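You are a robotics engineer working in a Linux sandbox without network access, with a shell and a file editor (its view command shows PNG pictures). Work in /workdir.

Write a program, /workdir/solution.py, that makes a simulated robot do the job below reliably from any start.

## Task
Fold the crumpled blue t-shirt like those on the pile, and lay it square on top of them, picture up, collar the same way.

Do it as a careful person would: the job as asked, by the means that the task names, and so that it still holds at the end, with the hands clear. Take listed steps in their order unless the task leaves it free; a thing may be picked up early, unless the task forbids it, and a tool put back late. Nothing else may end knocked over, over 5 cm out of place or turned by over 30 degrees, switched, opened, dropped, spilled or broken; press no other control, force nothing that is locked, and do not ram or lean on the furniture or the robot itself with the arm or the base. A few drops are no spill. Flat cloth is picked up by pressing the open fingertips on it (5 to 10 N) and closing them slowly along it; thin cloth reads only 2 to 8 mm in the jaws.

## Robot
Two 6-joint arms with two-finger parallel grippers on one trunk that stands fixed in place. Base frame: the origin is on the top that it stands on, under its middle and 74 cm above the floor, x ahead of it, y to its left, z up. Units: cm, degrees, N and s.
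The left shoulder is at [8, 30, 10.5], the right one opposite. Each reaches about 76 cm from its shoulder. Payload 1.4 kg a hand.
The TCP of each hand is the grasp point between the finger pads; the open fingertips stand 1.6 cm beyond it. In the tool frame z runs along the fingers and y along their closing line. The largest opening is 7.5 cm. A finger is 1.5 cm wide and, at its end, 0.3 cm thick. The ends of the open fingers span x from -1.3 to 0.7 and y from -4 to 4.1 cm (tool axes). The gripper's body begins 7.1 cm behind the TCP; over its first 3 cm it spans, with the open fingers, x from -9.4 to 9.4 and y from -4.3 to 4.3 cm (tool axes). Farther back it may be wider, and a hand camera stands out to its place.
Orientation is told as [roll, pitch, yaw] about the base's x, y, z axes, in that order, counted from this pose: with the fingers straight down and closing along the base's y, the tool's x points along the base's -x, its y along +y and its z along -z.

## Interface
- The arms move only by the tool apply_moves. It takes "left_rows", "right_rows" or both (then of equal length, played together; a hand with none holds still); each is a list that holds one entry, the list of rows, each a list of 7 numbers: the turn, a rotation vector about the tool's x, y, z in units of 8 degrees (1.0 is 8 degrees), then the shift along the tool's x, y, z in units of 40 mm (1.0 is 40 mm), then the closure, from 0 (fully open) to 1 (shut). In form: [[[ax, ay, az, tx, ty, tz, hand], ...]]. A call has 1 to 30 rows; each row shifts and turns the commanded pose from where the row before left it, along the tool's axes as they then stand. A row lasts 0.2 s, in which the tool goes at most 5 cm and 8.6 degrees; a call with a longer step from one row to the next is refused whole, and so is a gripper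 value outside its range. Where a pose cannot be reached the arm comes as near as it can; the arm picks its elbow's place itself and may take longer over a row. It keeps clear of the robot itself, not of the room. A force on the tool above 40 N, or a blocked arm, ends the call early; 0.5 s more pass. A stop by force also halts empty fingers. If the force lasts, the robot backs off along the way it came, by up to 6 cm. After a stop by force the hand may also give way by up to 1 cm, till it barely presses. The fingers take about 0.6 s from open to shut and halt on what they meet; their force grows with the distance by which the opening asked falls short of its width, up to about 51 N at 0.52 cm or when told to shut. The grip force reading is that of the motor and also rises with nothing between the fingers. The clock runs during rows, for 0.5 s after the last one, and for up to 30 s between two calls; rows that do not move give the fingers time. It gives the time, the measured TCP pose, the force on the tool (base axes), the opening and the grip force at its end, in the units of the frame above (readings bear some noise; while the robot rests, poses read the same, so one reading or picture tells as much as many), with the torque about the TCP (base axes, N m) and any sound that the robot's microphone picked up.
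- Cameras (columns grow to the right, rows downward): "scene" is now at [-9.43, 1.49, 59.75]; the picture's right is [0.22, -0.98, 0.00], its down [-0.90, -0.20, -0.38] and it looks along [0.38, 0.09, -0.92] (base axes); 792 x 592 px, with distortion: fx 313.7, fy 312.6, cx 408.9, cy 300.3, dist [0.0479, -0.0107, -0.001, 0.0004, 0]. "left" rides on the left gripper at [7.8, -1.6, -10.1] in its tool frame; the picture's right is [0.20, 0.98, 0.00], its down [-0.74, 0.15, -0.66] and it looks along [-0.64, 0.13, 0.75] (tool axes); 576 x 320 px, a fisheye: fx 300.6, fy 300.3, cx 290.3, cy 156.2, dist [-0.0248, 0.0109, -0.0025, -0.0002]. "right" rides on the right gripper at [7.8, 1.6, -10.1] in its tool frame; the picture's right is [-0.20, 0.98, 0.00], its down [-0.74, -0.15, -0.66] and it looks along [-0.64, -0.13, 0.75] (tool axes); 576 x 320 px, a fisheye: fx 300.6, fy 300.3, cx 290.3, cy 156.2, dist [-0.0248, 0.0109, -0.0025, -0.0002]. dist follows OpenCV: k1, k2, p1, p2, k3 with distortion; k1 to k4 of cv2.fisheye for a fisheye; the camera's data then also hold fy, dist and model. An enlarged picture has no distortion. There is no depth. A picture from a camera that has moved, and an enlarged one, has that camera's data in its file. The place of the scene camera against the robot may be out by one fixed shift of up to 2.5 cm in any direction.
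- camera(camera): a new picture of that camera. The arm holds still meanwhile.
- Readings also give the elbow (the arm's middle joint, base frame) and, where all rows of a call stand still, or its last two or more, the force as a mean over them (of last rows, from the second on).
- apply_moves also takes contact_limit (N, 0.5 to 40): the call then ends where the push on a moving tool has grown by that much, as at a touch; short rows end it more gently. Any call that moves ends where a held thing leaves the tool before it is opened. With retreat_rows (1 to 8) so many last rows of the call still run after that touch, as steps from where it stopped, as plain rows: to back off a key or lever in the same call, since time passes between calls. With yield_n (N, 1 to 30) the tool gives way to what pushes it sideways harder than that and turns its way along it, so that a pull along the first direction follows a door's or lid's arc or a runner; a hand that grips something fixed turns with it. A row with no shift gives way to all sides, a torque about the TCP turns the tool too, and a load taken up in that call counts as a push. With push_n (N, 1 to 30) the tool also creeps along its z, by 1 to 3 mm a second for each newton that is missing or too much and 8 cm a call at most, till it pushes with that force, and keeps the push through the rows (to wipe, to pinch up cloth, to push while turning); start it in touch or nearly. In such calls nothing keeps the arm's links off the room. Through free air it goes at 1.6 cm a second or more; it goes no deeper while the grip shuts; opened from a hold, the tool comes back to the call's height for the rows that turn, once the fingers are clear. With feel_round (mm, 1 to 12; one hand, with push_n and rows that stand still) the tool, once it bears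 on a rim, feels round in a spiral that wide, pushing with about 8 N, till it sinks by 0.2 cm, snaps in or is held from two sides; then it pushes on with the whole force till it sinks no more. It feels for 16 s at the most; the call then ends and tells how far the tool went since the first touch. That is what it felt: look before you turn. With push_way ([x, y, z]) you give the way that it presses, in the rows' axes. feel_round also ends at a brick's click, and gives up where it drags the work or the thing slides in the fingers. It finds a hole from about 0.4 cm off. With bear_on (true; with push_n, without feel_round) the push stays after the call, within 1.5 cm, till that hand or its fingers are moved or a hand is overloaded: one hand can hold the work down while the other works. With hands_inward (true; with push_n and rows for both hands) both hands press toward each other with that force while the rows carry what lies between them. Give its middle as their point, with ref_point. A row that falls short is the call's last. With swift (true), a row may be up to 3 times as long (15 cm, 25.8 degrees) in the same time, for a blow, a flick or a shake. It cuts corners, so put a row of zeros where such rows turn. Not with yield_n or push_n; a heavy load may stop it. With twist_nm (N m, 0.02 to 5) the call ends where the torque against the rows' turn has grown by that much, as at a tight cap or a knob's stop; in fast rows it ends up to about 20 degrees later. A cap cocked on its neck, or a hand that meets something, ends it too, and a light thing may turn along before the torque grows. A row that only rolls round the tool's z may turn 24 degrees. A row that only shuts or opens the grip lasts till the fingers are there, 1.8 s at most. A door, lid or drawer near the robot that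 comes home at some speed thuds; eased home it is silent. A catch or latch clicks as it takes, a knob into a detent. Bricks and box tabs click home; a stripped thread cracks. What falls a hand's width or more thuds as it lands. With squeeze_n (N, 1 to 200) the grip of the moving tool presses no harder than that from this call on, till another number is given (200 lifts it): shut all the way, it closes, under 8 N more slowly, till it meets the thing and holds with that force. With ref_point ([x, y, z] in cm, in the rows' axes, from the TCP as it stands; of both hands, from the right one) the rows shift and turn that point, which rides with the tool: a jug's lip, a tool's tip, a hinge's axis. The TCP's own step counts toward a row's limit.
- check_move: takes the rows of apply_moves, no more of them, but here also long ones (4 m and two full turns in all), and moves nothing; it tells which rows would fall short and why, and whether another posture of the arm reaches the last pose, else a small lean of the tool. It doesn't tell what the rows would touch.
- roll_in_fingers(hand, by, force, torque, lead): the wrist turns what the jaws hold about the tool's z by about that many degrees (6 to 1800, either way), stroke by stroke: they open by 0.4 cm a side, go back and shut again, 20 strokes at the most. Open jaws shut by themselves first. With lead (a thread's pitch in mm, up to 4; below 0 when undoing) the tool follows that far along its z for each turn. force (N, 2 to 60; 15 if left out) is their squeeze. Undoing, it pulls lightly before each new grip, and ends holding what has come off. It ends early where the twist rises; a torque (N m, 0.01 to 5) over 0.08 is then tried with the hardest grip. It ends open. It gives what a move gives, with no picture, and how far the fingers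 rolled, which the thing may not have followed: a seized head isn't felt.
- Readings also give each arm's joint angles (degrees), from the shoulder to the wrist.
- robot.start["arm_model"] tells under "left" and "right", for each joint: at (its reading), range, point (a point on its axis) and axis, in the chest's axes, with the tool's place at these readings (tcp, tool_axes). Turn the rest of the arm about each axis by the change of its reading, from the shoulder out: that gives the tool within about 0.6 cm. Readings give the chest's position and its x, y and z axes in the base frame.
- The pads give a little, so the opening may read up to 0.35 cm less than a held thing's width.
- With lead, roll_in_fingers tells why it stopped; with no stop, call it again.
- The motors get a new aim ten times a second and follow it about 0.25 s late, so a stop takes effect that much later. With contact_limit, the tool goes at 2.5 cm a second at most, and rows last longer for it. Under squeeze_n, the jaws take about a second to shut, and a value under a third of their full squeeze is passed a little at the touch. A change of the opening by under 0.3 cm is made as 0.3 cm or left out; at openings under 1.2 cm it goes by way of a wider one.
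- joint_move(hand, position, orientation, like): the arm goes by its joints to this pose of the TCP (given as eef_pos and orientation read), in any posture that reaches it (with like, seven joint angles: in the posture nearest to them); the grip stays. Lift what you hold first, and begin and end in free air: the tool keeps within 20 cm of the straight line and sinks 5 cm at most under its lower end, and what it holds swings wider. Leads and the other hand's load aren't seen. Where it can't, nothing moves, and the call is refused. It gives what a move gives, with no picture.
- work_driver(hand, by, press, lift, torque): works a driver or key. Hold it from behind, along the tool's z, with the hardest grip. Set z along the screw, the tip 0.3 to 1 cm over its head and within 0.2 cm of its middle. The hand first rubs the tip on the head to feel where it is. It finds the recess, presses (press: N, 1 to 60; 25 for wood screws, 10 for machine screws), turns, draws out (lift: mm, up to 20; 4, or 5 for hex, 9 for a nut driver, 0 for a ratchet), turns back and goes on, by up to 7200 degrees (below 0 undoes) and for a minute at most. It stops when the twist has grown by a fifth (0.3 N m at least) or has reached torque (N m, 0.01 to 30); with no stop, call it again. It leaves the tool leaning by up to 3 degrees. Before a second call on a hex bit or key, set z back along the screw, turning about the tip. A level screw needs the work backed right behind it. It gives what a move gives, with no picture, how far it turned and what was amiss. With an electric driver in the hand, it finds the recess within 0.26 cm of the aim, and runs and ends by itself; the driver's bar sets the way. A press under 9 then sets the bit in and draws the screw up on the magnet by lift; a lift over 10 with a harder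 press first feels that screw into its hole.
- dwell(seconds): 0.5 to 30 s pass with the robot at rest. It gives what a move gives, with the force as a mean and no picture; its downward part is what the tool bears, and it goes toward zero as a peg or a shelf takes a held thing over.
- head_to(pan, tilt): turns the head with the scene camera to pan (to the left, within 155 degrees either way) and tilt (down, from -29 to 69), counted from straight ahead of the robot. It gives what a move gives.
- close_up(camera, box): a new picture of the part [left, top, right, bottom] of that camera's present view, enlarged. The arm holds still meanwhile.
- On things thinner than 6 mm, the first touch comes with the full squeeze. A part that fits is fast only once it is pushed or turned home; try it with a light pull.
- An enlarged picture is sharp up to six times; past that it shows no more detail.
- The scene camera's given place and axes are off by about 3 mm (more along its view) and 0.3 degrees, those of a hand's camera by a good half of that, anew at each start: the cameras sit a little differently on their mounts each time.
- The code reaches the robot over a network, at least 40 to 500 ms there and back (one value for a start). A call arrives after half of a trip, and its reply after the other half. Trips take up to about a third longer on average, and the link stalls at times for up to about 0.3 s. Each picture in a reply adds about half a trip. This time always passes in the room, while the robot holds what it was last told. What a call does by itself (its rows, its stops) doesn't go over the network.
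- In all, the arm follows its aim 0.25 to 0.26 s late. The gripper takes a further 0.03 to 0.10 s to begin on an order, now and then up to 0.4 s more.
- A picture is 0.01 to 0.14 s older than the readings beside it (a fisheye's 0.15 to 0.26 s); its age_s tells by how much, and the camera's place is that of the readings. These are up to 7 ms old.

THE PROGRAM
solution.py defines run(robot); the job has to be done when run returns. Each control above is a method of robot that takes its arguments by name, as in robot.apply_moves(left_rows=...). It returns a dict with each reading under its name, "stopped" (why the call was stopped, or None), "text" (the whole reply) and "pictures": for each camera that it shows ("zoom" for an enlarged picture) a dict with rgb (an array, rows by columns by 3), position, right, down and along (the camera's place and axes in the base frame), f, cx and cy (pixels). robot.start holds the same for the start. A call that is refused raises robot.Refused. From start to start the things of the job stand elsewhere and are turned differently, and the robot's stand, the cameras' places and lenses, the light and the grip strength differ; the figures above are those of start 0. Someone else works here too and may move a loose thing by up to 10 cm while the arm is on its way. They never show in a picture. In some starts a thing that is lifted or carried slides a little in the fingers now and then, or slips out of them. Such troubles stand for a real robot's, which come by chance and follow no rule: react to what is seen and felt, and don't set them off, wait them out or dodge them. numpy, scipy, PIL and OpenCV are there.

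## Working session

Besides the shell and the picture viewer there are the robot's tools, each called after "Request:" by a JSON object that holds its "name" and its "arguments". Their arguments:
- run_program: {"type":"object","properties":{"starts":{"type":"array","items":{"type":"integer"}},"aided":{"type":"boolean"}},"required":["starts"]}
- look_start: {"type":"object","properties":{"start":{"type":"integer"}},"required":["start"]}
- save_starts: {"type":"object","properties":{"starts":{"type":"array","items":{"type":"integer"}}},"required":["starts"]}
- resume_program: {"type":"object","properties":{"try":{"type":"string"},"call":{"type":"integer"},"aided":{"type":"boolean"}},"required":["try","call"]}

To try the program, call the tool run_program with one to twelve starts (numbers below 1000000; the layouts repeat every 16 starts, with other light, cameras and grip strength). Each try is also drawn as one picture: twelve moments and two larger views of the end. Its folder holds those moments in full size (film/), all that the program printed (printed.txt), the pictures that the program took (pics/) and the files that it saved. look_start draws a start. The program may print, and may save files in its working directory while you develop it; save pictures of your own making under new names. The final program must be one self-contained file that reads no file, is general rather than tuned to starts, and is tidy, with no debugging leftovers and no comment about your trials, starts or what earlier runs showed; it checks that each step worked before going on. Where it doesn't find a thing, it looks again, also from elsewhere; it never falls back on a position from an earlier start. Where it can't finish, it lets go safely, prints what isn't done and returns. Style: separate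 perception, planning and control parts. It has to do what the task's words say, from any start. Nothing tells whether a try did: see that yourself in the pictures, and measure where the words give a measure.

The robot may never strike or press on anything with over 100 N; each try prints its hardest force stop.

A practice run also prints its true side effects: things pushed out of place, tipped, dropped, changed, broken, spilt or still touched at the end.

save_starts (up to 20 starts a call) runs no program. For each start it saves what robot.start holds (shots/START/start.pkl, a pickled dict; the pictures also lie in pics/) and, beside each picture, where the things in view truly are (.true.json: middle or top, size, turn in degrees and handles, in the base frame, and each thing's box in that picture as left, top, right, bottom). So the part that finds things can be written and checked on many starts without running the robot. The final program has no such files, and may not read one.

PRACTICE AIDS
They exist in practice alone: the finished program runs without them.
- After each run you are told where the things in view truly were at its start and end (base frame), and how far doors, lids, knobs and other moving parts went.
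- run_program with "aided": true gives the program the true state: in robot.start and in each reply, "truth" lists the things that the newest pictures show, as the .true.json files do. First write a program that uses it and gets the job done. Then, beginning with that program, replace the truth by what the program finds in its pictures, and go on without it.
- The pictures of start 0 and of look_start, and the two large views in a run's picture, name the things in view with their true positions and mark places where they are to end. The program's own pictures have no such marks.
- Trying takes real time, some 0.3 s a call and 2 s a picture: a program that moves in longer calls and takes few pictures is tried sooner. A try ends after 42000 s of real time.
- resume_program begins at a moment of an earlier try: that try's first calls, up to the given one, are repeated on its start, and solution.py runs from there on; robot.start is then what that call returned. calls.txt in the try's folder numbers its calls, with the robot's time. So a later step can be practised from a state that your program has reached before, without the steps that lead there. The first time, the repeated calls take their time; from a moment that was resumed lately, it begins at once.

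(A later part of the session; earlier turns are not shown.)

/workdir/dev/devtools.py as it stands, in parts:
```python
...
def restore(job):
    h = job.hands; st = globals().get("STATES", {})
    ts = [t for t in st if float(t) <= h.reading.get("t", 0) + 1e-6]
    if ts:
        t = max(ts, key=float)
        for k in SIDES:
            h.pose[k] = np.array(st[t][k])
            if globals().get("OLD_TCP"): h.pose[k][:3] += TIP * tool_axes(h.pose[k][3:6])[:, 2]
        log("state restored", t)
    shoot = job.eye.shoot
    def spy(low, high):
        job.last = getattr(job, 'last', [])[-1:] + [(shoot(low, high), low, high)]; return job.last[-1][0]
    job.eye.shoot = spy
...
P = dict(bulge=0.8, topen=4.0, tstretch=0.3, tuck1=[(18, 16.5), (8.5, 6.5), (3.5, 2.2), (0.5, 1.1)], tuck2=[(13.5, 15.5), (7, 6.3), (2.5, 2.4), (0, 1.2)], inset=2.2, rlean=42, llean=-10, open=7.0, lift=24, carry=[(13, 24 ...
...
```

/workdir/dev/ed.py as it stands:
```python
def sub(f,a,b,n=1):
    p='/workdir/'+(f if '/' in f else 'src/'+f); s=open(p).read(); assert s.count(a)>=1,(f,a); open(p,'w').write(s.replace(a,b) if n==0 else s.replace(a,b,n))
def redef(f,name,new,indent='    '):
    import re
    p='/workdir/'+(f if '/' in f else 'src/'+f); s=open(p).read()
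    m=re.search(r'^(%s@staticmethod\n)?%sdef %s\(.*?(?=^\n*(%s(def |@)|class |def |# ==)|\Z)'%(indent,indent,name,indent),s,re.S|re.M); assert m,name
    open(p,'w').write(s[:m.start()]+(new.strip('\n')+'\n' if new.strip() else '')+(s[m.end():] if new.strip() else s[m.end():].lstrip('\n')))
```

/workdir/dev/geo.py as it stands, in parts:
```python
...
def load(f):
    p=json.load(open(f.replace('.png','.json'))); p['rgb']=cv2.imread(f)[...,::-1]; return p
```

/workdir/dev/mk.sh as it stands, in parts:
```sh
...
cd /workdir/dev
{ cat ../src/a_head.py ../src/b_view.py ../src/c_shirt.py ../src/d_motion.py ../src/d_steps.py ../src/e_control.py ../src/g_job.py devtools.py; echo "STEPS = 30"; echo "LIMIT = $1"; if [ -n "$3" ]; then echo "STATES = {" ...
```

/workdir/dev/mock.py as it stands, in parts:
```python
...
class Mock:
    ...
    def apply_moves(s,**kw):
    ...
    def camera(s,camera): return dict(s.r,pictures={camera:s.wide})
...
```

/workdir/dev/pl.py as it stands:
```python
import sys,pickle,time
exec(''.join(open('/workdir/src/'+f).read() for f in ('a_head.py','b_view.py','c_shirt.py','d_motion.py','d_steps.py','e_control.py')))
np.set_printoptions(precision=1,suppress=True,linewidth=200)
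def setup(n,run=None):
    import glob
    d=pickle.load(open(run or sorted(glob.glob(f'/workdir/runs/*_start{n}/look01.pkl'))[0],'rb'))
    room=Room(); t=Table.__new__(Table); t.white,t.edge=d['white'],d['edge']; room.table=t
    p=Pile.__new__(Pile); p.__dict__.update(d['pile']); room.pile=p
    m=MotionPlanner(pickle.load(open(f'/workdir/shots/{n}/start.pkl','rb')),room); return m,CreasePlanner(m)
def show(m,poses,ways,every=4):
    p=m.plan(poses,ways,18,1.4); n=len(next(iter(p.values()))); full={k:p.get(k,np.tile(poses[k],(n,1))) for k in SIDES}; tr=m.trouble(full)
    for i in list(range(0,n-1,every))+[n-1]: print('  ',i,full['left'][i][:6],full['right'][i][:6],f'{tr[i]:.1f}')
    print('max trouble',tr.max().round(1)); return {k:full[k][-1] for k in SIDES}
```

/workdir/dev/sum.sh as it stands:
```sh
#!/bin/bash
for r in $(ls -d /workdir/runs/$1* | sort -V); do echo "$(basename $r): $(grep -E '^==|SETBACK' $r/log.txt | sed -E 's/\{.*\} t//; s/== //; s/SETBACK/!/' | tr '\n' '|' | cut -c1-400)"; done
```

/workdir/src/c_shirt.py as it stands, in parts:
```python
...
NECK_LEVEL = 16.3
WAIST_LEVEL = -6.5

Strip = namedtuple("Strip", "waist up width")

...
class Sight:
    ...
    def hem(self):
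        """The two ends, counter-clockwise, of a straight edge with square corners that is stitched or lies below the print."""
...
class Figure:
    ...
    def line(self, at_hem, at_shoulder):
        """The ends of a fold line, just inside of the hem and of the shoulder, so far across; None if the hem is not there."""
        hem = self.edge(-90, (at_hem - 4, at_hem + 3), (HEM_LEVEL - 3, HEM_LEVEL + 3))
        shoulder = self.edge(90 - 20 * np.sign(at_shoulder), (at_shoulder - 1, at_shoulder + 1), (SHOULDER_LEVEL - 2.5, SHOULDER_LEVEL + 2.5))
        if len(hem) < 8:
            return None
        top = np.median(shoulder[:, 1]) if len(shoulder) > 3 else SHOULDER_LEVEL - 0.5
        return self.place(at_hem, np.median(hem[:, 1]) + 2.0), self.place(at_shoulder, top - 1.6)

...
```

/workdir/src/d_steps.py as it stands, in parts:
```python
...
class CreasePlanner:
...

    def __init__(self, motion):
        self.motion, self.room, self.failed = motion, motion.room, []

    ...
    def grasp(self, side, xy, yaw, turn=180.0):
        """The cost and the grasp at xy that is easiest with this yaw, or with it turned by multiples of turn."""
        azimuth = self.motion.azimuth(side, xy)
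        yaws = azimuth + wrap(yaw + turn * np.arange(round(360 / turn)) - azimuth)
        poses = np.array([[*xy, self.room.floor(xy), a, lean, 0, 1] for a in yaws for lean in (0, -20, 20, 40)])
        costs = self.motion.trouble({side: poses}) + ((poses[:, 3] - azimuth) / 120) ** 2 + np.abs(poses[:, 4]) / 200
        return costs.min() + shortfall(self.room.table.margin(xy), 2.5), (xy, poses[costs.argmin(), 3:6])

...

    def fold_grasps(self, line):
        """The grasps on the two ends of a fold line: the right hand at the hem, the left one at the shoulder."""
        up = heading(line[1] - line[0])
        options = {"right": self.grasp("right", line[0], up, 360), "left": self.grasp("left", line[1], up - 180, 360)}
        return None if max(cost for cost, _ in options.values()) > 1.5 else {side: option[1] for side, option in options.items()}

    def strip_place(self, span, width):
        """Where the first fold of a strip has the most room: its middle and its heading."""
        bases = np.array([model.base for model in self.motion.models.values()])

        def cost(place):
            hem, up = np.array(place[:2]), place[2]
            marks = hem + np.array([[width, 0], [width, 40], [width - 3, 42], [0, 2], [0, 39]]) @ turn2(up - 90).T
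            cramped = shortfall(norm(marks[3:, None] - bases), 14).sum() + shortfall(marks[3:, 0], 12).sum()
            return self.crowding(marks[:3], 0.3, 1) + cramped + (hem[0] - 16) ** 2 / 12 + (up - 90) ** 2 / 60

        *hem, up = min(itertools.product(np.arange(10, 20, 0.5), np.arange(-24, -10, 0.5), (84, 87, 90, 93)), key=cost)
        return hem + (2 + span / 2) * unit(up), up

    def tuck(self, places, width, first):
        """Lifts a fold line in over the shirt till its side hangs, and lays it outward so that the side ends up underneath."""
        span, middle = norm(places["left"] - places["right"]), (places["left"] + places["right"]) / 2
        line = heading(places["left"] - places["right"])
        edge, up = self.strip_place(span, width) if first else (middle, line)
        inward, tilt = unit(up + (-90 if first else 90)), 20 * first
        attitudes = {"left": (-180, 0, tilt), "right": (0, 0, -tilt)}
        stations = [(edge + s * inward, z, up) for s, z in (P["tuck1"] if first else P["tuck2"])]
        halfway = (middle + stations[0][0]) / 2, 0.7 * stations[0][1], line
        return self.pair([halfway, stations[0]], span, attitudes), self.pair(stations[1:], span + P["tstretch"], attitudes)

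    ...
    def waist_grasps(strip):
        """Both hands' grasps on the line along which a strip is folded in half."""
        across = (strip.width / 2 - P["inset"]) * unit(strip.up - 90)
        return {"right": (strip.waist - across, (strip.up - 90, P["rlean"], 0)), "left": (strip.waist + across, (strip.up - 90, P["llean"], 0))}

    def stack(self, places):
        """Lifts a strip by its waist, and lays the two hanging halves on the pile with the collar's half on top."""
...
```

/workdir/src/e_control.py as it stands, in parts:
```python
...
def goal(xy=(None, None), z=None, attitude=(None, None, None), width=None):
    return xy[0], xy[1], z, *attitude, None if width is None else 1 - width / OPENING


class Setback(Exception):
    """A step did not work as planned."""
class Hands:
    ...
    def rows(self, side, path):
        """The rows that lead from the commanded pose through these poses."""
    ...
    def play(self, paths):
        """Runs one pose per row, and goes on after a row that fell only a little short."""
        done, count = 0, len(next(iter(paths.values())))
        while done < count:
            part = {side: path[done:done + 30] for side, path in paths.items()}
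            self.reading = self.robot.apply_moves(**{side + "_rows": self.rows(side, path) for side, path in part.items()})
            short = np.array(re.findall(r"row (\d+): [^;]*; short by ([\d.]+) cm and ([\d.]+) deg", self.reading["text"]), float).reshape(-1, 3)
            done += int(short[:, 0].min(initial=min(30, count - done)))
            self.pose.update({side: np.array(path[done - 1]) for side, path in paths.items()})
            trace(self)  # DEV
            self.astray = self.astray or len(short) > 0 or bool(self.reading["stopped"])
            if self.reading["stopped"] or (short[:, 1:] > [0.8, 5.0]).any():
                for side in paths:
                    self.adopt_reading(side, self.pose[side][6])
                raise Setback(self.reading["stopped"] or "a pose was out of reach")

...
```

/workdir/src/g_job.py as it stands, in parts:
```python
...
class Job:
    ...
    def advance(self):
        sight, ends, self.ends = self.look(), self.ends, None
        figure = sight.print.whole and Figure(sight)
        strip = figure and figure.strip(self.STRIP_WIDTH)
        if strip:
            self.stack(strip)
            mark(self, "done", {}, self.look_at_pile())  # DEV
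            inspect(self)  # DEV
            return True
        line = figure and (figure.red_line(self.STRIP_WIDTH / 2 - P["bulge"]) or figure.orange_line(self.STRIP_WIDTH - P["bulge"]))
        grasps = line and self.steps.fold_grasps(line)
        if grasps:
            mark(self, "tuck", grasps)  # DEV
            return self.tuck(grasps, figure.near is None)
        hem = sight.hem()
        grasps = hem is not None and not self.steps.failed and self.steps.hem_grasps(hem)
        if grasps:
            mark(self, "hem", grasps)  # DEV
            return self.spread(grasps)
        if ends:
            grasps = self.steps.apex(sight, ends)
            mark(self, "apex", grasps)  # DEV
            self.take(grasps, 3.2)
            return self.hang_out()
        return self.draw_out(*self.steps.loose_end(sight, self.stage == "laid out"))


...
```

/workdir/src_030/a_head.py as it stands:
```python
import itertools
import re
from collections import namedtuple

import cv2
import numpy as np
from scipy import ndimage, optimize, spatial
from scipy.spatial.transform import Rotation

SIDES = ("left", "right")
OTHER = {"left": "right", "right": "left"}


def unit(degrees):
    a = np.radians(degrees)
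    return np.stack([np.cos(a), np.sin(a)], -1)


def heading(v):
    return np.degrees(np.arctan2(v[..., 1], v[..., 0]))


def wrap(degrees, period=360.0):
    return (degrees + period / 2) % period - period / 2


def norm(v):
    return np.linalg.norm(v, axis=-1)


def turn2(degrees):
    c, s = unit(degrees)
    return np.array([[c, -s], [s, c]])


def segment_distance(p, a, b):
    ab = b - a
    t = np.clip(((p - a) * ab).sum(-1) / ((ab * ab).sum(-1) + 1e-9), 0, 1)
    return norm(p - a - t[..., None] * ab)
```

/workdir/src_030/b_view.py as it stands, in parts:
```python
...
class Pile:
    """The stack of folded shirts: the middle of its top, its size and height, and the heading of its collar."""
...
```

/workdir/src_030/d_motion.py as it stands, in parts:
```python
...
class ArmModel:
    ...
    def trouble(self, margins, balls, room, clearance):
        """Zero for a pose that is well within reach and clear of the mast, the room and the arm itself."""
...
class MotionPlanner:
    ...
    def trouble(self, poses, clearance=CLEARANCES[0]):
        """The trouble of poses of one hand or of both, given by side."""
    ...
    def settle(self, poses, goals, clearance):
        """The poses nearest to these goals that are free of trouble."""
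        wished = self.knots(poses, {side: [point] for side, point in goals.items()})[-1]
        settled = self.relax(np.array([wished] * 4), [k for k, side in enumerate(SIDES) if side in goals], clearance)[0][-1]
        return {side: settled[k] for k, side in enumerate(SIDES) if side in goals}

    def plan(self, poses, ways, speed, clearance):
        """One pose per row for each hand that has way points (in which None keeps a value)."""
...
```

```bash
cd /workdir; cat > /tmp/e.py <<'EOF'
exec(open('/workdir/dev/ed.py').read())
redef('d_steps.py','fold_grasps','''
    def fold_grasps(self, line, first):
        """The grasps on the two ends of a fold line: the right hand at the hem, the left one at the shoulder."""
        up = heading(line[1] - line[0])
        options = {side: self.grasp(side, xy, up + self.TUCK_ATTITUDES[first][side][0], 360) for side, xy in zip(("right", "left"), line)}
        return None if max(cost for cost, _ in options.values()) > 3.5 else {side: option[1] for side, option in options.items()}
''')
sub('d_steps.py','''    def __init__(self, motion):
''','''    TUCK_ATTITUDES = {True: {"left": (-197, 0, 8), "right": (-10, 0, -20)}, False: {"left": (-180, 0, -10), "right": (15, 0, 10)}}

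    def __init__(self, motion):
''')
sub('d_steps.py','''        inward, tilt = unit(up + (-90 if first else 90)), 20 * first
        attitudes = {"left": (-180, 0, tilt), "right": (0, 0, -tilt)}
''','''        inward, attitudes = unit(up + (-90 if first else 90)), self.TUCK_ATTITUDES[first]
''')
sub('d_steps.py','return hem + (2 + span / 2) * unit(up), up','return hem + (HEM_INSET + span / 2) * unit(up), up')
sub('c_shirt.py','np.median(hem[:, 1]) + 2.0','np.median(hem[:, 1]) + HEM_INSET')
sub('c_shirt.py','WAIST_LEVEL = -6.5\n','WAIST_LEVEL = -6.5\nHEM_INSET = 2.4\n')
sub('g_job.py','self.steps.fold_grasps(line)','self.steps.fold_grasps(line, figure.near is None)')
sub('e_control.py','''            self.reading = self.robot.apply_moves(**{side + "_rows": self.rows(side, path) for side, path in part.items()})
''','''            try:
                self.reading = self.robot.apply_moves(**{side + "_rows": self.rows(side, path) for side, path in part.items()})
            except self.robot.Refused as refusal:
                raise Setback(f"a move was refused: {refusal}")
''')
EOF
python3 /tmp/e.py; cat > /tmp/t.py <<'EOF'
exec(open('/workdir/dev/pl.py').read())
exec([l for l in open('/workdir/dev/devtools.py') if l.startswith('P = ')][0])
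for n in (2,4):
    m,st=setup(n)
    edge,up=st.strip_place(36.4,17.4); print(n,'edge',edge,up)
    for first in (True,False):
        mid=np.array([25,0.]) if first else edge+16.6*unit(up-90)
        pl={'left':mid+18.2*unit(up),'right':mid-18.2*unit(up)}
        g=st.fold_grasps((pl['right'],pl['left']),first); print(g)
        poses={k:np.r_[g[k][0],-0.8,g[k][1],1] for k in SIDES}
        h,l=st.tuck(pl,17.4,first)
        poses=show(m,poses,h,50); show(m,poses,l,50)
EOF
python3 /tmp/t.py; cat dev/x.py; cat dev/per.py; cat > dev/x.py <<'EOF'
P["snap"] = 1
def snap(job):
    job.hands.robot.camera(camera="right"); job.hands.robot.camera(camera="left")
EOF
bash dev/mk.sh 200 x.py 030_start4
```

```text
2 edge [13.   0.6] 90
{'right': (array([ 25. , -18.2]), array([80.,  0.,  0.])), 'left': (array([25. , 18.2]), array([-107.,    0.,    0.]))}
   0 [  25.2   18.2    0.1 -107.     0.     0.6] [ 25.2 -18.2   0.1  80.    0.   -1.5] 0.0
   7 [  31.    18.8   16.5 -107.     0.     8. ] [ 31.  -17.6  16.5  80.    0.  -20. ] 0.0
max trouble 0.0
   0 [  30.3   18.8   15.7 -107.     0.     8. ] [ 30.3 -17.6  15.7  80.   -0.2 -19.9] 0.0
   8 [  13.5   18.9    1.1 -119.3   -1.6    6.8] [ 13.5 -17.8   1.1  73.8 -15.2 -20.1] 0.0
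max trouble 0.0
{'right': (array([ 29.6, -17.6]), array([105.,   0.,   0.])), 'left': (array([29.6, 18.8]), array([-90.,   0.,   0.]))}
   0 [ 29.1  18.8   0.  -90.    0.1  -0.7] [ 29.1 -17.6   0.  105.    0.1   0.7] 0.0
   8 [ 16.1  18.8  15.5 -88.4  10.8   2. ] [ 16.1 -17.6  15.5 103.9   7.7  -4.8] 0.0
max trouble 0.0
   0 [ 16.7  18.8  14.7 -88.6   9.8   0.9] [ 16.7 -17.6  14.7 104.    7.   -3.5] 0.0
   7 [ 29.6  18.9   1.2 -90.    0.  -10. ] [ 29.6 -17.8   1.2 105.    0.   10. ] 0.0
max trouble 0.0
4 edge [16.6  4.6] 87
{'right': (array([ 24. , -18.2]), array([77.,  0.,  0.])), 'left': (array([26. , 18.2]), array([-110.,    0.,    0.]))}
   0 [  26.3   18.3    0.1 -110.     0.     0.6] [ 24.4 -18.    0.1  77.    0.   -1.5] 0.0
   7 [  35.5   21.8   16.5 -110.     0.     8. ] [ 33.6 -14.5  16.5  77.    0.  -20. ] 0.0
max trouble 0.0
   0 [  34.8   21.9   15.8 -110.    -0.1    8. ] [ 32.9 -14.5  15.8  77.    0.  -20. ] 0.0
   8 [  18.    22.9    1.1 -105.7   -8.9    7.9] [ 16.1 -13.8   1.1  77.    0.  -20. ] 0.0
max trouble 0.0
{'right': (array([ 32.2, -14.5]), array([102.,   0.,   0.])), 'left': (array([34.1, 21.9]), array([-93.,   0.,   0.]))}
   0 [ 33.6  21.9   0.  -93.    0.   -0.7] [ 31.7 -14.4   0.  102.    0.    0.7] 0.0
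   8 [ 20.6  22.6  15.5 -91.5   7.2   6. ] [ 18.7 -13.8  15.5 101.7   4.7  -0.9] 0.0
max trouble 0.0
   0 [ 21.2  22.6  14.7 -91.6   6.5   4.5] [ 19.3 -13.8  14.7 101.7   4.3   0.1] 0.0
   7 [ 34.1  22.    1.2 -93.    0.  -10. ] [ 32.2 -14.6   1.2 102.    0.   10. ] 0.0
max trouble 0.0
OLD_TCP = True
import sys,glob,os,json,time,pickle,re; sys.path.insert(0,'/workdir/dev')
from geo import load
exec(''.join(open('/workdir/src/'+f).read() for f in ('a_head.py','b_view.py','c_shirt.py') if os.path.exists('/workdir/src/'+f)))
np.set_printoptions(precision=2,suppress=True,linewidth=200)
def ld(f):
    p=load(f); return {k:(np.array(v) if isinstance(v,list) else v) for k,v in p.items()}
def img(v,gain=220): return np.ascontiguousarray(np.clip(v.colour[...,::-1]*gain,0,255).astype(np.uint8))
def edge(im,m,col): im[m&~morph(m,cv2.MORPH_ERODE,1)]=col
def px(v,p): return tuple(int(round(q)) for q in ((np.asarray(p)[:2]-v.low)*v.scale)[::-1])
def sheet(ims,cols,f=1.0,names=None):
    ims=[np.ascontiguousarray(i[::-1,::-1]) for i in ims]
    if names:
        for i,n in zip(ims,names): cv2.putText(i,str(n),(3,int(14/f)),0,.45/f,(0,255,255),max(1,int(1/f+.3)))
    while len(ims)%cols: ims.append(0*ims[0])
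    cv2.imwrite('/workdir/pics/t.png',cv2.resize(np.vstack([np.hstack(ims[i:i+cols]) for i in range(0,len(ims),cols)]),None,fx=f,fy=f,interpolation=cv2.INTER_AREA))
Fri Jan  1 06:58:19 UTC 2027
```

```bash
cd /workdir; cat > /tmp/t.py <<'EOF'
exec(open('/workdir/dev/pl.py').read())
exec([l for l in open('/workdir/dev/devtools.py') if l.startswith('P = ')][0])
P.update(carry=[(11,23.5)],lay=[(11,21.5),(-6,4.0),(-8.8,2.8)],lift=22)
for n in (2,4,9):
  for slack in ([14,20,20],[14,7,30]):
    m,st=setup(n); m.SLACK=np.array(slack,float)
    edge,up=st.strip_place(36.4,17.4); 
    strip=Strip(edge+8.7*unit(up-90)-1*unit(up),up,17.4)
    g=st.waist_grasps(strip); print(n,slack)
    park={k:np.r_[m.models[k].base*[1,.97]+[19.5,0],20.5,0,20,0,0] for k in SIDES}
    poses=m.settle(park,{k:goal(g[k][0],-0.8,g[k][1],7) for k in SIDES},1.4); print('pinch',poses['left'][:6],poses['right'][:6])
    for w in st.stack({k:g[k][0] for k in SIDES}):
        p=m.plan(poses,w,14,1.4); tr=m.trouble(p); poses={k:p[k][-1] for k in SIDES}
        print('     ',poses['left'][:6],poses['right'][:6],f'{tr.max():.1f}', 'mid',p['left'][len(tr)//2][3:6],p['right'][len(tr)//2][3:6])
EOF
python3 /tmp/t.py
```

```text
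2 [14, 20, 20]
pinch [ 28.2  -0.4  -0.8   0.2 -14.9  -0. ] [ 15.2  -0.4  -0.8 -10.5  16.9  -0.1]
      [ 28.2  -0.4  22.    3.7  -6.3 -27.5] [15.2 -0.4 22.   5.5 45.7  7.1] 0.0 mid [ 3.7 -8.1 -8.2] [-2.8 30.9 -0.3]
      [ 39.9  34.2  27.7  52.3  10.8 -30.1] [30.3 24.3 27.7 49.3 60.2  1. ] 0.0 mid [ 35.8   2.6 -27.4] [31.7 58.8 -2.2]
      [54.1 20.5  7.  44.5 10.3 -3.4] [44.5 10.6  7.  43.5 52.2 -0.1] 0.0 mid [ 48.7  -0.  -12.8] [46.1 42.9  0.2]
2 [14, 7, 30]
pinch [ 28.2  -0.4  -0.8   0.  -10.    0. ] [ 15.2  -0.4  -0.8 -24.3  36.3  -1.4]
      [ 28.2  -0.4  22.    5.2  -9.4 -29.3] [15.2 -0.4 22.   5.9 42.1  6.7] 0.0 mid [ 2.2 -8.1 -8. ] [-9.7 39.   0.3]
      [ 39.9  34.2  27.7  57.   -7.8 -48.7] [30.3 24.3 27.7 43.8 49.9 32.1] 0.1 mid [ 43.1  -8.3 -33.6] [34.  45.5 -8.8]
      [54.1 20.5  7.  59.8 -4.7 -9.3] [44.5 10.6  7.  46.3 42.   0.6] 0.0 mid [ 54.5  -5.2 -21.2] [47.8 45.3 -3. ]
4 [14, 20, 20]
pinch [ 31.7   2.8  -0.8  -3.  -10.    0. ] [18.7  3.5 -0.8 -6.3 40.7 -0. ]
      [ 31.7   2.8  22.   -2.1  -3.6 -33.3] [18.7  3.5 22.  -2.6 45.2 13.9] 27.9 mid [-35.5  15.5 -14.6] [-16.2  34.9  15. ]
      [ 43.6  37.8  27.7  50.   14.3 -30.7] [33.8 28.1 27.7 49.5 67.4  8.5] 0.0 mid [ 35.5   7.8 -25.3] [28.2 60.1  1.4]
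      [57.6 23.9  7.  38.9 19.8 -2.5] [47.9 14.1  7.  40.8 61.2  0. ] 0.0 mid [ 49.9   5.3 -16.2] [45.7 47.2  0. ]
4 [14, 7, 30]
pinch [ 31.7   2.8  -0.8  -3.  -10.    0. ] [18.7  3.5 -0.8 -6.7 41.8 -0. ]
      [ 31.7   2.8  22.    0.8  -8.8 -37.9] [18.7  3.5 22.  -2.5 42.   9.6] 0.0 mid [ -1.5 -10.1 -15.7] [-4.  42.1  8.3]
      [ 43.6  37.8  27.7  57.5  -9.9 -56.9] [33.8 28.1 27.7 36.9 53.1 43.5] 0.6 mid [ 48.6  -6.5 -35.5] [35.2 53.1 -3.3]
      [ 57.6  23.9   7.   67.2  -1.8 -12.9] [47.9 14.1  7.  45.4 43.5 -0.1] 0.0 mid [ 51.5  -3.8 -26. ] [47.7 49.6  4.3]
9 [14, 20, 20]
pinch [ 33.2   4.8  -0.8  -3.  -10.    0. ] [20.2  5.5 -0.8 -3.  42.   0. ]
      [ 33.2   4.8  22.  -16.8  30.5 -14. ] [20.2  5.5 22.  -0.5 50.7 17.7] 4.6 mid [-3.4  4.1 -8.2] [-1.6 50.6  1.9]
      [ 51.1  45.1  27.7  49.5  28.6 -27.5] [41.3 35.4 27.7 53.1 92.1  7.2] 0.0 mid [ 13.   31.4 -21.5] [28.7 61.2 17.3]
      [65.1 31.1  7.  43.4 40.6 -1. ] [55.3 21.4  7.  40.3 65.8 -0.2] 0.0 mid [ 52.1  22.7 -27.9] [46.4 67.5  1.9]
9 [14, 7, 30]
pinch [ 33.2   4.8  -0.8  -3.  -10.    0. ] [20.2  5.5 -0.8 -3.  42.   0. ]
      [ 33.2   4.8  22.    3.1  -9.1 -39.9] [20.2  5.5 22.   1.1 42.3  6.2] 0.0 mid [  1.7  -9.2 -15.4] [-1.3 42.7 -1. ]
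      [ 51.1  45.1  27.7  61.6  -3.7 -57.7] [41.3 35.4 27.7 24.  46.9 85.9] 0.0 mid [ 43.4  -6.6 -48.6] [32.6 47.3 31.9]
      [ 65.1  31.1   7.   54.7  21.7 -20.2] [55.3 21.4  7.  43.4 59.7  0.3] 0.2 mid [ 56.2   9.7 -37.4] [54.8 82.7  9.2]
```

```bash
cd /workdir; for s in 1 4 10 12; do echo "-- s$s"; awk '/^== .* strip/{p=1} p' runs/030_start$s/log.txt | grep -E '^\[|H\[' | head -10 | tail -8 | sed -E 's/w=[0-9]+ //; s/ +/ /g; s/e\[[^]]*\]//g' | cut -c1-150; done
```

```text
-- s1
[pinch>press_and_close] t=181.8 | l [31.9 1.6 0.6]  a[ -1 -10 0] F7.1 w0.64 | r [19.3 2.5 0.9]  a[-10 35 0] F6.2 w0.52 
 H[[22.1,-13.4,0.9],[32.9,-16.0,0.2]] S[[29.9,7.5,0.5],[28.8,13.4,1.6]] N[29.0,20.7,0.4] open 0.43 top 3.8
[stack>move] t=185.3 | l [32. 1.6 23. ]  a[ 5 9 -22] F-2.1 w0.64 | r [18.8 1.7 23.3]  a[ 7 54 2] F-1.8 w0.52 
 H[[24.1,-1.2,7.7],[32.2,-2.6,5.1]] S[[29.0,-2.2,10.5],[28.1,4.4,9.2]] N[27.7,4.4,3.5] open 0.12 top 25.7
[stack>move] t=190.2 | l [41.5 38.6 28.2]  a[ 52 16 -29] F-1.6 w0.64 | r [32.4 28.6 28.1]  a[52 68 9] F-1.4 w0.48 
 H[[39.1,31.8,12.4],[45.9,37.5,10.8]] S[[43.2,35.1,16.0],[37.6,38.1,14.4]] N[37.5,38.1,8.6] open 0.12 top 30.4
[stack>move] t=195.0 | l [58. 24.4 7.5]  a[45 27 0] F-2.0 w0.64 | r [48. 15. 6.9]  a[42 54 0] F0.4 w0.48 
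 H[[41.8,27.3,4.7],[51.9,34.7,4.1]] S[[49.4,28.1,5.1],[45.6,30.7,6.0]] N[41.7,34.9,4.3] open 0.26 top 9.4
-- s4
[pinch>press_and_close] t=114.8 | l [31.5 2. 0.6]  a[ -3 -10 0] F5.6 w0.6 | r [19.3 2.9 1. ]  a[-10 38 0] F6.7 w0.62 
 H[[18.3,-13.0,1.2],[30.8,-15.4,0.2]] S[[31.4,10.3,0.1],[28.4,15.7,1.1]] N[27.3,21.7,0.2] open 0.45 top 3.8
[stack>move] t=118.6 | l [31.8 1.5 23. ]  a[ 0 2 -30] F0.7 w0.48 | r [18.7 2.2 23.1]  a[ 4 54 6] F-1.2 w0.62 
 H[[20.9,0.9,6.8],[34.3,-2.2,6.1]] S[[30.8,-1.3,8.4],[25.7,-0.1,8.4]] N[25.2,5.7,2.7] open 0.13 top 25.9
[stack>move] t=123.4 | l [42. 38.9 28.1]  a[ 50 19 -27] F-2.3 w0.48 | r [32.4 29.2 28.3]  a[50 69 9] F-0.5 w0.6 
 H[[35.4,31.5,12.1],[47.3,41.2,12.2]] S[[44.3,39.2,14.0],[39.3,34.6,14.1]] N[35.0,37.7,8.1] open 0.13 top 30.9
[stack>move] t=128.2 | l [57.9 24.2 7.9]  a[41 22 -1] F-0.9 w0.48 | r [47.2 15. 6.4]  a[40 60 1] F0.0 w0.6 
 H[[40.1,27.8,4.4],[53.4,35.2,0.2]] S[[50.1,33.5,4.8],[43.3,30.8,4.4]] N[39.6,35.0,4.7] open 0.3 top 10.7
-- s10
[pinch>press_and_close] t=172.4 | l [32.1 4.3 0.7]  a[ -2 -10 0] F6.8 w0.7 | r [21.1 5.1 1.6]  a[-2 42 0] F8.3 w0.55 
 H[[22.0,-12.7,0.2],[31.3,-12.0,0.2]] S[[30.8,17.3,0.9],[32.6,15.1,2.3]] N[27.7,23.7,0.2] open 0.4 top 3.7
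[stack>move] t=175.8 | l [31.8 3.8 23.6]  a[ 10 7 -23] F-1.2 w0.67 | r [20. 4.8 22.5]  a[ 6 55 1] F-2.7 w0.55 
 H[[22.3,2.5,4.3],[32.1,0.4,6.9]] S[[30.8,1.7,7.5],[33.3,4.9,9.4]] N[31.3,6.8,2.7] open 0.12 top 25.9
[stack>move] t=180.7 | l [47.2 43.9 28.1]  a[ 50 23 -32] F-2.5 w0.67 | r [39.5 35.6 28.5]  a[56 91 5] F-1.8 w0.55 
 H[[44.0,38.2,9.5],[50.4,43.8,11.4]] S[[48.1,42.9,11.8],[46.3,46.1,13.6]] N[44.9,45.7,7.4] open 0.12 top 30.4
[stack>move] t=186.7 STOP stopped in row 21 (right hand): the arm was blocked (hand on the other arm); the commanded pose is now the measured one | l 
 H[[46.7,31.5,4.9],[55.3,41.1,4.7]] S[[52.6,39.1,5.0],[51.1,37.1,6.0]] N[45.7,38.6,4.4] open 0.29 top 11.1
-- s12
[pinch>press_and_close] t=127.8 | l [33.3 2.4 0.9]  a[ -4 -10 0] F6.0 w0.53 | r [19.3 3. 0.8]  a[-8 41 0] F7.2 w0.41 
 H[[19.0,-14.8,0.3],[30.2,-14.3,0.2]] S[[31.9,13.2,0.1],[30.2,14.4,1.7]] N[27.7,22.5,0.2] open 0.49 top 3.8
[stack>move] t=131.6 | l [33.5 2. 23.1]  a[ -1 9 -25] F-1.0 w0.52 | r [18.6 3.2 23.6]  a[ 3 51 8] F0.2 w0.34 
 H[[17.2,3.2,3.9],[38.1,-5.0,9.0]] S[[35.9,-2.3,8.1],[24.7,1.8,8.5]] N[25.6,5.4,2.7] open 0.15 top 25.9
[stack>move] t=136.9 | l [48.9 46.5 28.5]  a[ 52 28 -28] F0.1 w0.52 | r [38.7 35. 27.9]  a[54 89 10] F-1.6 w0.34 
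 H[[38.7,35.9,9.3],[56.3,47.7,15.4]] S[[53.4,49.3,14.8],[44.3,40.9,14.5]] N[41.4,44.2,8.5] open 0.15 top 31.6
[stack>move] t=142.7 | l [66. 32.2 7.2]  a[33 37 -2] F2.4 w0.52 | r [54.5 21.1 8.1]  a[47 58 1] F-1.6 w0.34 
 H[[43.1,33.1,4.3],[64.6,39.2,0.2]] S[[63.7,42.4,0.2],[52.1,36.2,5.9]] N[46.9,41.1,4.3] open 0.32 top 11.3
```

Request:
{"name": "resume_program", "arguments": {"try": "030_start4", "call": 46, "aided": true}}

```text
start 4: the program ran to its end; ended at 88 s after 16 calls; force stops 0; side effects: none; picture: runs/031_start4/film.png
truly, at the start (base frame, cm): blue t-shirt middle [17.6, -1.0, 2.4], its own corners (two of the hem, then the upper outer ends) [[16.1, -3.6, 0.1], [18.5, -2.9, 0.1], [19.4, 4.2, 0.1], [22.3, -7.8, 0.7]], the middle of its top edge [13.3, 3.2, 1.0], 24% lying open; folded blue t-shirt middle [46.2, 25.2, 3.1], turned 46.0 degrees; folded blue t-shirt middle [46.9, 25.7, 1.0], turned 44.0 degrees
truly, at the end (base frame, cm): blue t-shirt middle [33.1, 1.8, 0.2], its own corners (two of the hem, then the upper outer ends) [[19.7, -19.3, 0.7], [38.2, -11.9, -13.1], [48.3, 10.0, 4.3], [15.7, 14.9, 1.3]], the middle of its top edge [35.9, 21.7, 0.7], 72% lying open; folded blue t-shirt middle [46.2, 25.2, 3.1], turned 46.0 degrees; folded blue t-shirt middle [46.9, 25.7, 1.0], turned 44.0 degrees
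Not done: the pile of folded shirts was not found.
```

```bash
cd /workdir; cat > dev/mk.sh <<'EOF'
#!/bin/bash
# mk.sh limit [extra.py] [try]
cd /workdir/dev
{ cat ../src/a_head.py ../src/b_view.py ../src/c_shirt.py ../src/d_motion.py ../src/d_steps.py ../src/e_control.py ../src/g_job.py devtools.py; echo "STEPS = 40"; echo "LIMIT = $1"
if [ -n "$3" ]; then echo "STATES = {"; cat ../runs/$3/states.txt; echo "}"
python3 - <<PY
import pickle,numpy as np,glob
n="$3".split('_')[1]
f=sorted(glob.glob('../runs/$3/look01.pkl'))[0]
print("OLD_PILE =", {k:(v.tolist() if isinstance(v,np.ndarray) else float(v)) for k,v in pickle.load(open(f,'rb'))['pile'].items()})
PY
fi; if [ -n "$2" ]; then cat $2; fi; } > ../solution.py; python3 -m py_compile ../solution.py; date
EOF
cat > /tmp/e.py <<'EOF'
exec(open('/workdir/dev/ed.py').read())
sub('dev/devtools.py','''    shoot = job.eye.shoot
''','''    if "OLD_PILE" in globals():
        old = Pile.__new__(Pile); old.__dict__.update({k: np.array(v) if isinstance(v, list) else v for k, v in OLD_PILE.items()})
        globals()["find_pile"] = lambda view: old
    shoot = job.eye.shoot
''')
EOF
python3 /tmp/e.py; bash dev/mk.sh 200 x.py 030_start4
```

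```text
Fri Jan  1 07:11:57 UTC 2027
```

Request:
{"name": "resume_program", "arguments": {"try": "030_start4", "call": 46, "aided": true}}

```text
start 4: the program ran to its end; ended at 289 s after 131 calls; force stops 0; side effects: shirt is still touched; picture: runs/032_start4/film.png
truly, at the start (base frame, cm): blue t-shirt middle [17.6, -1.0, 2.4], its own corners (two of the hem, then the upper outer ends) [[16.1, -3.6, 0.1], [18.5, -2.9, 0.1], [19.4, 4.2, 0.1], [22.3, -7.8, 0.7]], the middle of its top edge [13.3, 3.2, 1.0], 24% lying open; folded blue t-shirt middle [46.2, 25.2, 3.1], turned 46.0 degrees; folded blue t-shirt middle [46.9, 25.7, 1.0], turned 44.0 degrees
truly, at the end (base frame, cm): blue t-shirt middle [11.7, 6.9, 2.1], its own corners (two of the hem, then the upper outer ends) [[15.6, -7.6, 1.5], [24.9, -3.8, 0.2], [14.5, -0.9, 1.5], [13.0, 17.4, 0.7]], the middle of its top edge [12.5, 19.4, 1.5], 31% lying open; folded blue t-shirt middle [46.2, 25.2, 3.1], turned 46.0 degrees; folded blue t-shirt middle [46.9, 25.7, 1.0], turned 44.0 degrees
```

```bash
cd /workdir; bash dev/sum.sh 032; grep -E "^\[|H\[|strip" runs/032_start4/log.txt | sed -E 's/w=[0-9]+ //; s/ +/ /g; s/e\[[^]]*\]//g' | cut -c1-150 | head -50; python3 dev/zoom.py 4 7 2 -26 56 32 032_start4
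```

```text
032_start4: 1 tuck  82.3|2 loose  109.5|! the fingers caught too many layers|3 loose  119.5|4 tail  142.7|5 apex  171.3|6 apex  203.0|7 apex  228.5|8 apex  254.6|9 end  288.7|
[park>move] t=80.8 | l [25.6 29.1 20.1]  a[ 0 20 0] F-0.7 w4.08 | r [ 25.4 -29.2 20.2]  a[ 0 20 0] F-0.7 w3.96 
 H[[19.7,-19.3,0.7],[38.2,-11.9,-13.1]] S[[48.3,10.0,4.3],[15.7,14.9,1.3]] N[35.9,21.7,0.7] open 0.72 top 5.5
[run>survey] t=81.5 | l [25.6 29.1 20.1]  a[ 0 20 0] F-0.9 w4.08 | r [ 25.4 -29.2 20.3]  a[ 0 20 0] F-0.6 w3.96 
 H[[19.7,-19.3,0.7],[38.2,-11.9,-13.1]] S[[48.3,10.0,4.3],[15.7,14.9,1.3]] N[35.9,21.7,0.7] open 0.72 top 5.5
[run>survey] t=82.3 | l [25.6 29.1 20.1]  a[ 0 20 0] F-1.7 w4.08 | r [ 25.3 -29.2 20.3]  a[ 0 20 0] F0.7 w3.96 
 H[[19.7,-19.3,0.7],[38.2,-11.9,-13.1]] S[[48.3,10.0,4.3],[15.7,14.9,1.3]] N[35.9,21.7,0.7] open 0.72 top 5.5
[press_and_close>move] t=89.3 | l [25.9 18.2 2.9]  a[-108 0 0] F2.2 w4.08 | r [ 24.9 -17.9 2.9]  a[79 0 0] F1.3 w3.96 
 H[[19.7,-19.3,0.7],[38.2,-12.0,-13.1]] S[[48.3,10.0,4.3],[15.7,14.9,1.3]] N[35.9,21.7,0.7] open 0.72 top 5.5
[pinch>press_and_close] t=92.0 | l [25.8 18.4 0.2]  a[-108 0 0] F9.4 w0.32 | r [ 24.8 -18.2 0.2]  a[79 0 0] F9.9 w0.3 
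 H[[20.9,-19.8,0.3],[37.6,-13.2,-12.1]] S[[48.1,9.9,4.2],[15.6,15.1,1.2]] N[35.0,21.5,0.9] open 0.7 top 5.5
[tuck>move] t=95.0 | l [32.7 18.3 16.2]  a[-113 0 8] F-1.6 w0.32 | r [ 28.9 -17.8 16.3]  a[ 74 0 -20] F-1.3 w0.28 
 H[[26.6,-19.7,11.9],[33.7,-17.9,-4.3]] S[[44.9,11.4,1.8],[28.0,14.4,5.0]] N[37.9,20.4,9.4] open 0.41 top 18.1
[tuck>move] t=98.9 | l [15.6 20.1 1.3]  a[-112 -4 8] F1.1 w0.32 | r [ 12.1 -16.4 1.3]  a[ 72 -4 -20] F0.5 w0.28 
 H[[14.6,-18.4,1.1],[32.0,-20.7,-1.3]] S[[37.7,12.7,2.0],[22.0,15.4,1.0]] N[24.6,22.4,0.2] open 0.67 top 5.4
[let_go>release] t=104.9 | l [15.5 20.4 1.3]  a[-112 -4 8] F-1.9 w3.52 | r [ 12. -16.4 1.3]  a[ 72 -4 -20] F-0.5 w3.48 
 H[[14.5,-18.6,0.8],[32.0,-20.6,-1.4]] S[[37.7,12.7,2.0],[22.2,15.3,0.9]] N[24.7,22.4,0.2] open 0.68 top 5.4
[park>move] t=109.5 | l [25.1 28.9 20.3]  a[ 0 20 0] F-2.1 w3.98 | r [ 25. -29.2 20.2]  a[ 0 20 0] F-2.7 w4.08 
 H[[14.6,-18.6,0.9],[32.0,-20.6,-1.4]] S[[37.7,12.7,2.0],[22.2,15.3,0.9]] N[24.6,22.4,0.2] open 0.69 top 5.4
[press_and_close>move] t=112.5 | l [25.2 28.9 20.4]  a[ 0 20 0] F-0.8 w3.98 | r [ 12. -16.3 3. ]  a[38 0 0] F1.5 w3.48 
 H[[14.6,-18.6,0.9],[32.0,-20.6,-1.4]] S[[37.7,12.7,2.0],[22.2,15.3,0.9]] N[24.6,22.4,0.2] open 0.69 top 5.4
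[pinch>press_and_close] t=115.2 | l [25.2 28.9 20.4]  a[ 0 20 0] F-1.1 w3.98 | r [ 12.1 -16.6 0.5]  a[38 0 0] F16.2 w0.66 
 H[[13.9,-17.8,0.2],[31.7,-20.7,-1.3]] S[[37.5,12.7,2.0],[22.0,14.9,0.9]] N[24.3,22.1,0.2] open 0.67 top 5.4
[let_go>release] t=116.8 | l [25.4 28.9 20.6]  a[ 0 20 0] F-1.0 w3.98 | r [ 11.7 -16. 0.5]  a[38 0 0] F10.3 w3.52 
 H[[14.2,-18.3,0.2],[31.8,-20.7,-1.3]] S[[37.5,12.7,2.0],[22.1,14.9,1.0]] N[24.3,22.1,0.2] open 0.68 top 5.4
[park>move] t=119.5 | l [25.4 28.9 20.6]  a[ 0 20 0] F0.3 w3.98 | r [ 25.5 -29.2 20.4]  a[ 0 20 0] F-3.2 w3.84 
 H[[14.3,-18.7,0.5],[31.8,-20.7,-1.3]] S[[37.5,12.7,2.0],[22.1,15.0,1.0]] N[24.3,22.1,0.2] open 0.68 top 5.4
[press_and_close>move] t=124.1 | l [25.4 28.9 20.6]  a[ 0 20 0] F0.8 w3.98 | r [ 14.3 -16.3 2.9]  a[ 84 -20 0] F0.9 w3.54 
 H[[14.3,-18.7,0.5],[31.8,-20.7,-1.3]] S[[37.5,12.7,2.0],[22.1,15.0,1.0]] N[24.3,22.1,0.2] open 0.68 top 5.4
[pinch>press_and_close] t=131.8 | l [25.4 28.9 20.6]  a[ 0 20 0] F0.6 w3.98 | r [ 14.1 -16.7 0.9]  a[ 84 -20 0] F13.0 w0.6 
 H[[15.0,-19.0,0.2],[30.9,-21.2,-0.7]] S[[37.2,12.0,2.0],[22.0,14.8,0.9]] N[24.4,22.0,0.2] open 0.66 top 5.3
[draw_out>move] t=137.4 | l [25.4 29. 20.6]  a[ 0 20 0] F0.4 w3.98 | r [23. 18. 51.2]  a[63 91 6] F-0.3 w0.28 
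 H[[17.0,19.3,47.1],[20.8,16.0,36.7]] S[[29.2,15.4,18.0],[17.9,19.0,22.9]] N[28.7,22.6,18.7] open 0.11 top 54.2
[draw_out>move] t=142.7 | l [25.4 29. 20.5]  a[ 0 20 0] F0.0 w3.98 | r [ 22.1 -19.5 2.3]  a[68 27 0] F0.3 w0.28 
 H[[19.9,-15.1,0.1],[22.7,-8.3,0.1]] S[[29.8,8.8,0.1],[19.3,5.7,0.1]] N[25.8,17.5,0.2] open 0.35 top 5.6
[press_and_close>move] t=147.7 | l [23.7 17.2 2.9]  a[-93 0 0] F0.5 w3.08 | r [ 22.1 -19.5 2.3]  a[68 27 0] F0.3 w0.28 
 H[[19.9,-15.1,0.1],[22.7,-8.3,0.1]] S[[29.8,8.8,0.1],[19.3,5.7,0.1]] N[25.8,17.5,0.2] open 0.35 top 5.6
[pinch>press_and_close] t=150.3 | l [23.6 17.3 0.4]  a[-93 0 0] F12.7 w0.68 | r [ 22.1 -19.5 2.3]  a[68 27 0] F1.3 w0.28 
 H[[19.9,-15.1,0.2],[22.7,-8.3,0.1]] S[[29.8,8.8,0.1],[19.3,5.7,0.1]] N[25.2,18.0,0.1] open 0.34 top 5.6
[hang_out>move] t=155.9 | l [37.1 25.2 40.8]  a[-22 55 10] F-4.8 w0.3 | r [ 37.1 -10.4 40.7]  a[25 56 6] F-5.0 w0.28 
 H[[35.6,-12.3,36.7],[39.2,-9.1,25.9]] S[[41.3,22.0,25.2],[35.9,17.4,25.5]] N[37.3,26.5,40.2] open 0.17 top 45.5
[hang_out>stretch] t=156.9 | l [37.3 25.9 41. ]  a[-22 55 10] F-0.8 w0.28 | r [ 37.4 -11. 40.5]  a[25 56 6] F2.8 w0.28 
 H[[36.2,-12.7,36.3],[39.7,-8.9,25.7]] S[[38.0,19.0,22.3],[36.9,17.3,25.8]] N[37.6,27.3,40.5] open 0.18 top 45.4
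[hang_out>stretch] t=157.7 | l [37.2 25.6 40.9]  a[-22 55 10] F1.8 w0.28 | r [ 37.3 -10.8 40.7]  a[25 56 6] F-2.7 w0.28 
 H[[35.9,-12.6,36.6],[39.8,-9.3,25.8]] S[[38.9,19.2,22.0],[36.3,17.2,25.6]] N[37.5,27.0,40.3] open 0.18 top 45.3
[hang_out>move] t=162.6 | l [14.1 23.1 2.6]  a[-8 7 1] F1.9 w0.28 | r [13.9 -7.8 2.9]  a[25 10 0] F0.5 w0.28 
 H[[11.4,-11.5,1.2],[22.5,-8.3,1.1]] S[[22.0,18.7,0.1],[17.4,18.3,0.1]] N[13.1,24.8,2.0] open 0.28 top 5.8
[let_go>release] t=168.6 | l [13.9 23.2 2.6]  a[-8 7 1] F-0.4 w3.48 | r [14. -7.9 2.8]  a[25 10 0] F-0.8 w3.48 
 H[[11.4,-11.6,1.1],[22.5,-8.3,1.1]] S[[22.0,18.7,0.1],[17.5,18.3,0.1]] N[13.6,25.7,1.8] open 0.29 top 6.0
[park>move] t=171.3 | l [25.3 29.1 20.4]  a[ 0 20 0] F-2.5 w4.08 | r [ 25.5 -29.3 20.4]  a[ 0 20 0] F-1.1 w4.08 
 H[[11.4,-11.7,1.0],[22.5,-8.3,1.1]] S[[22.0,18.7,0.1],[17.4,18.3,0.1]] N[13.5,25.8,2.1] open 0.29 top 6.4
```

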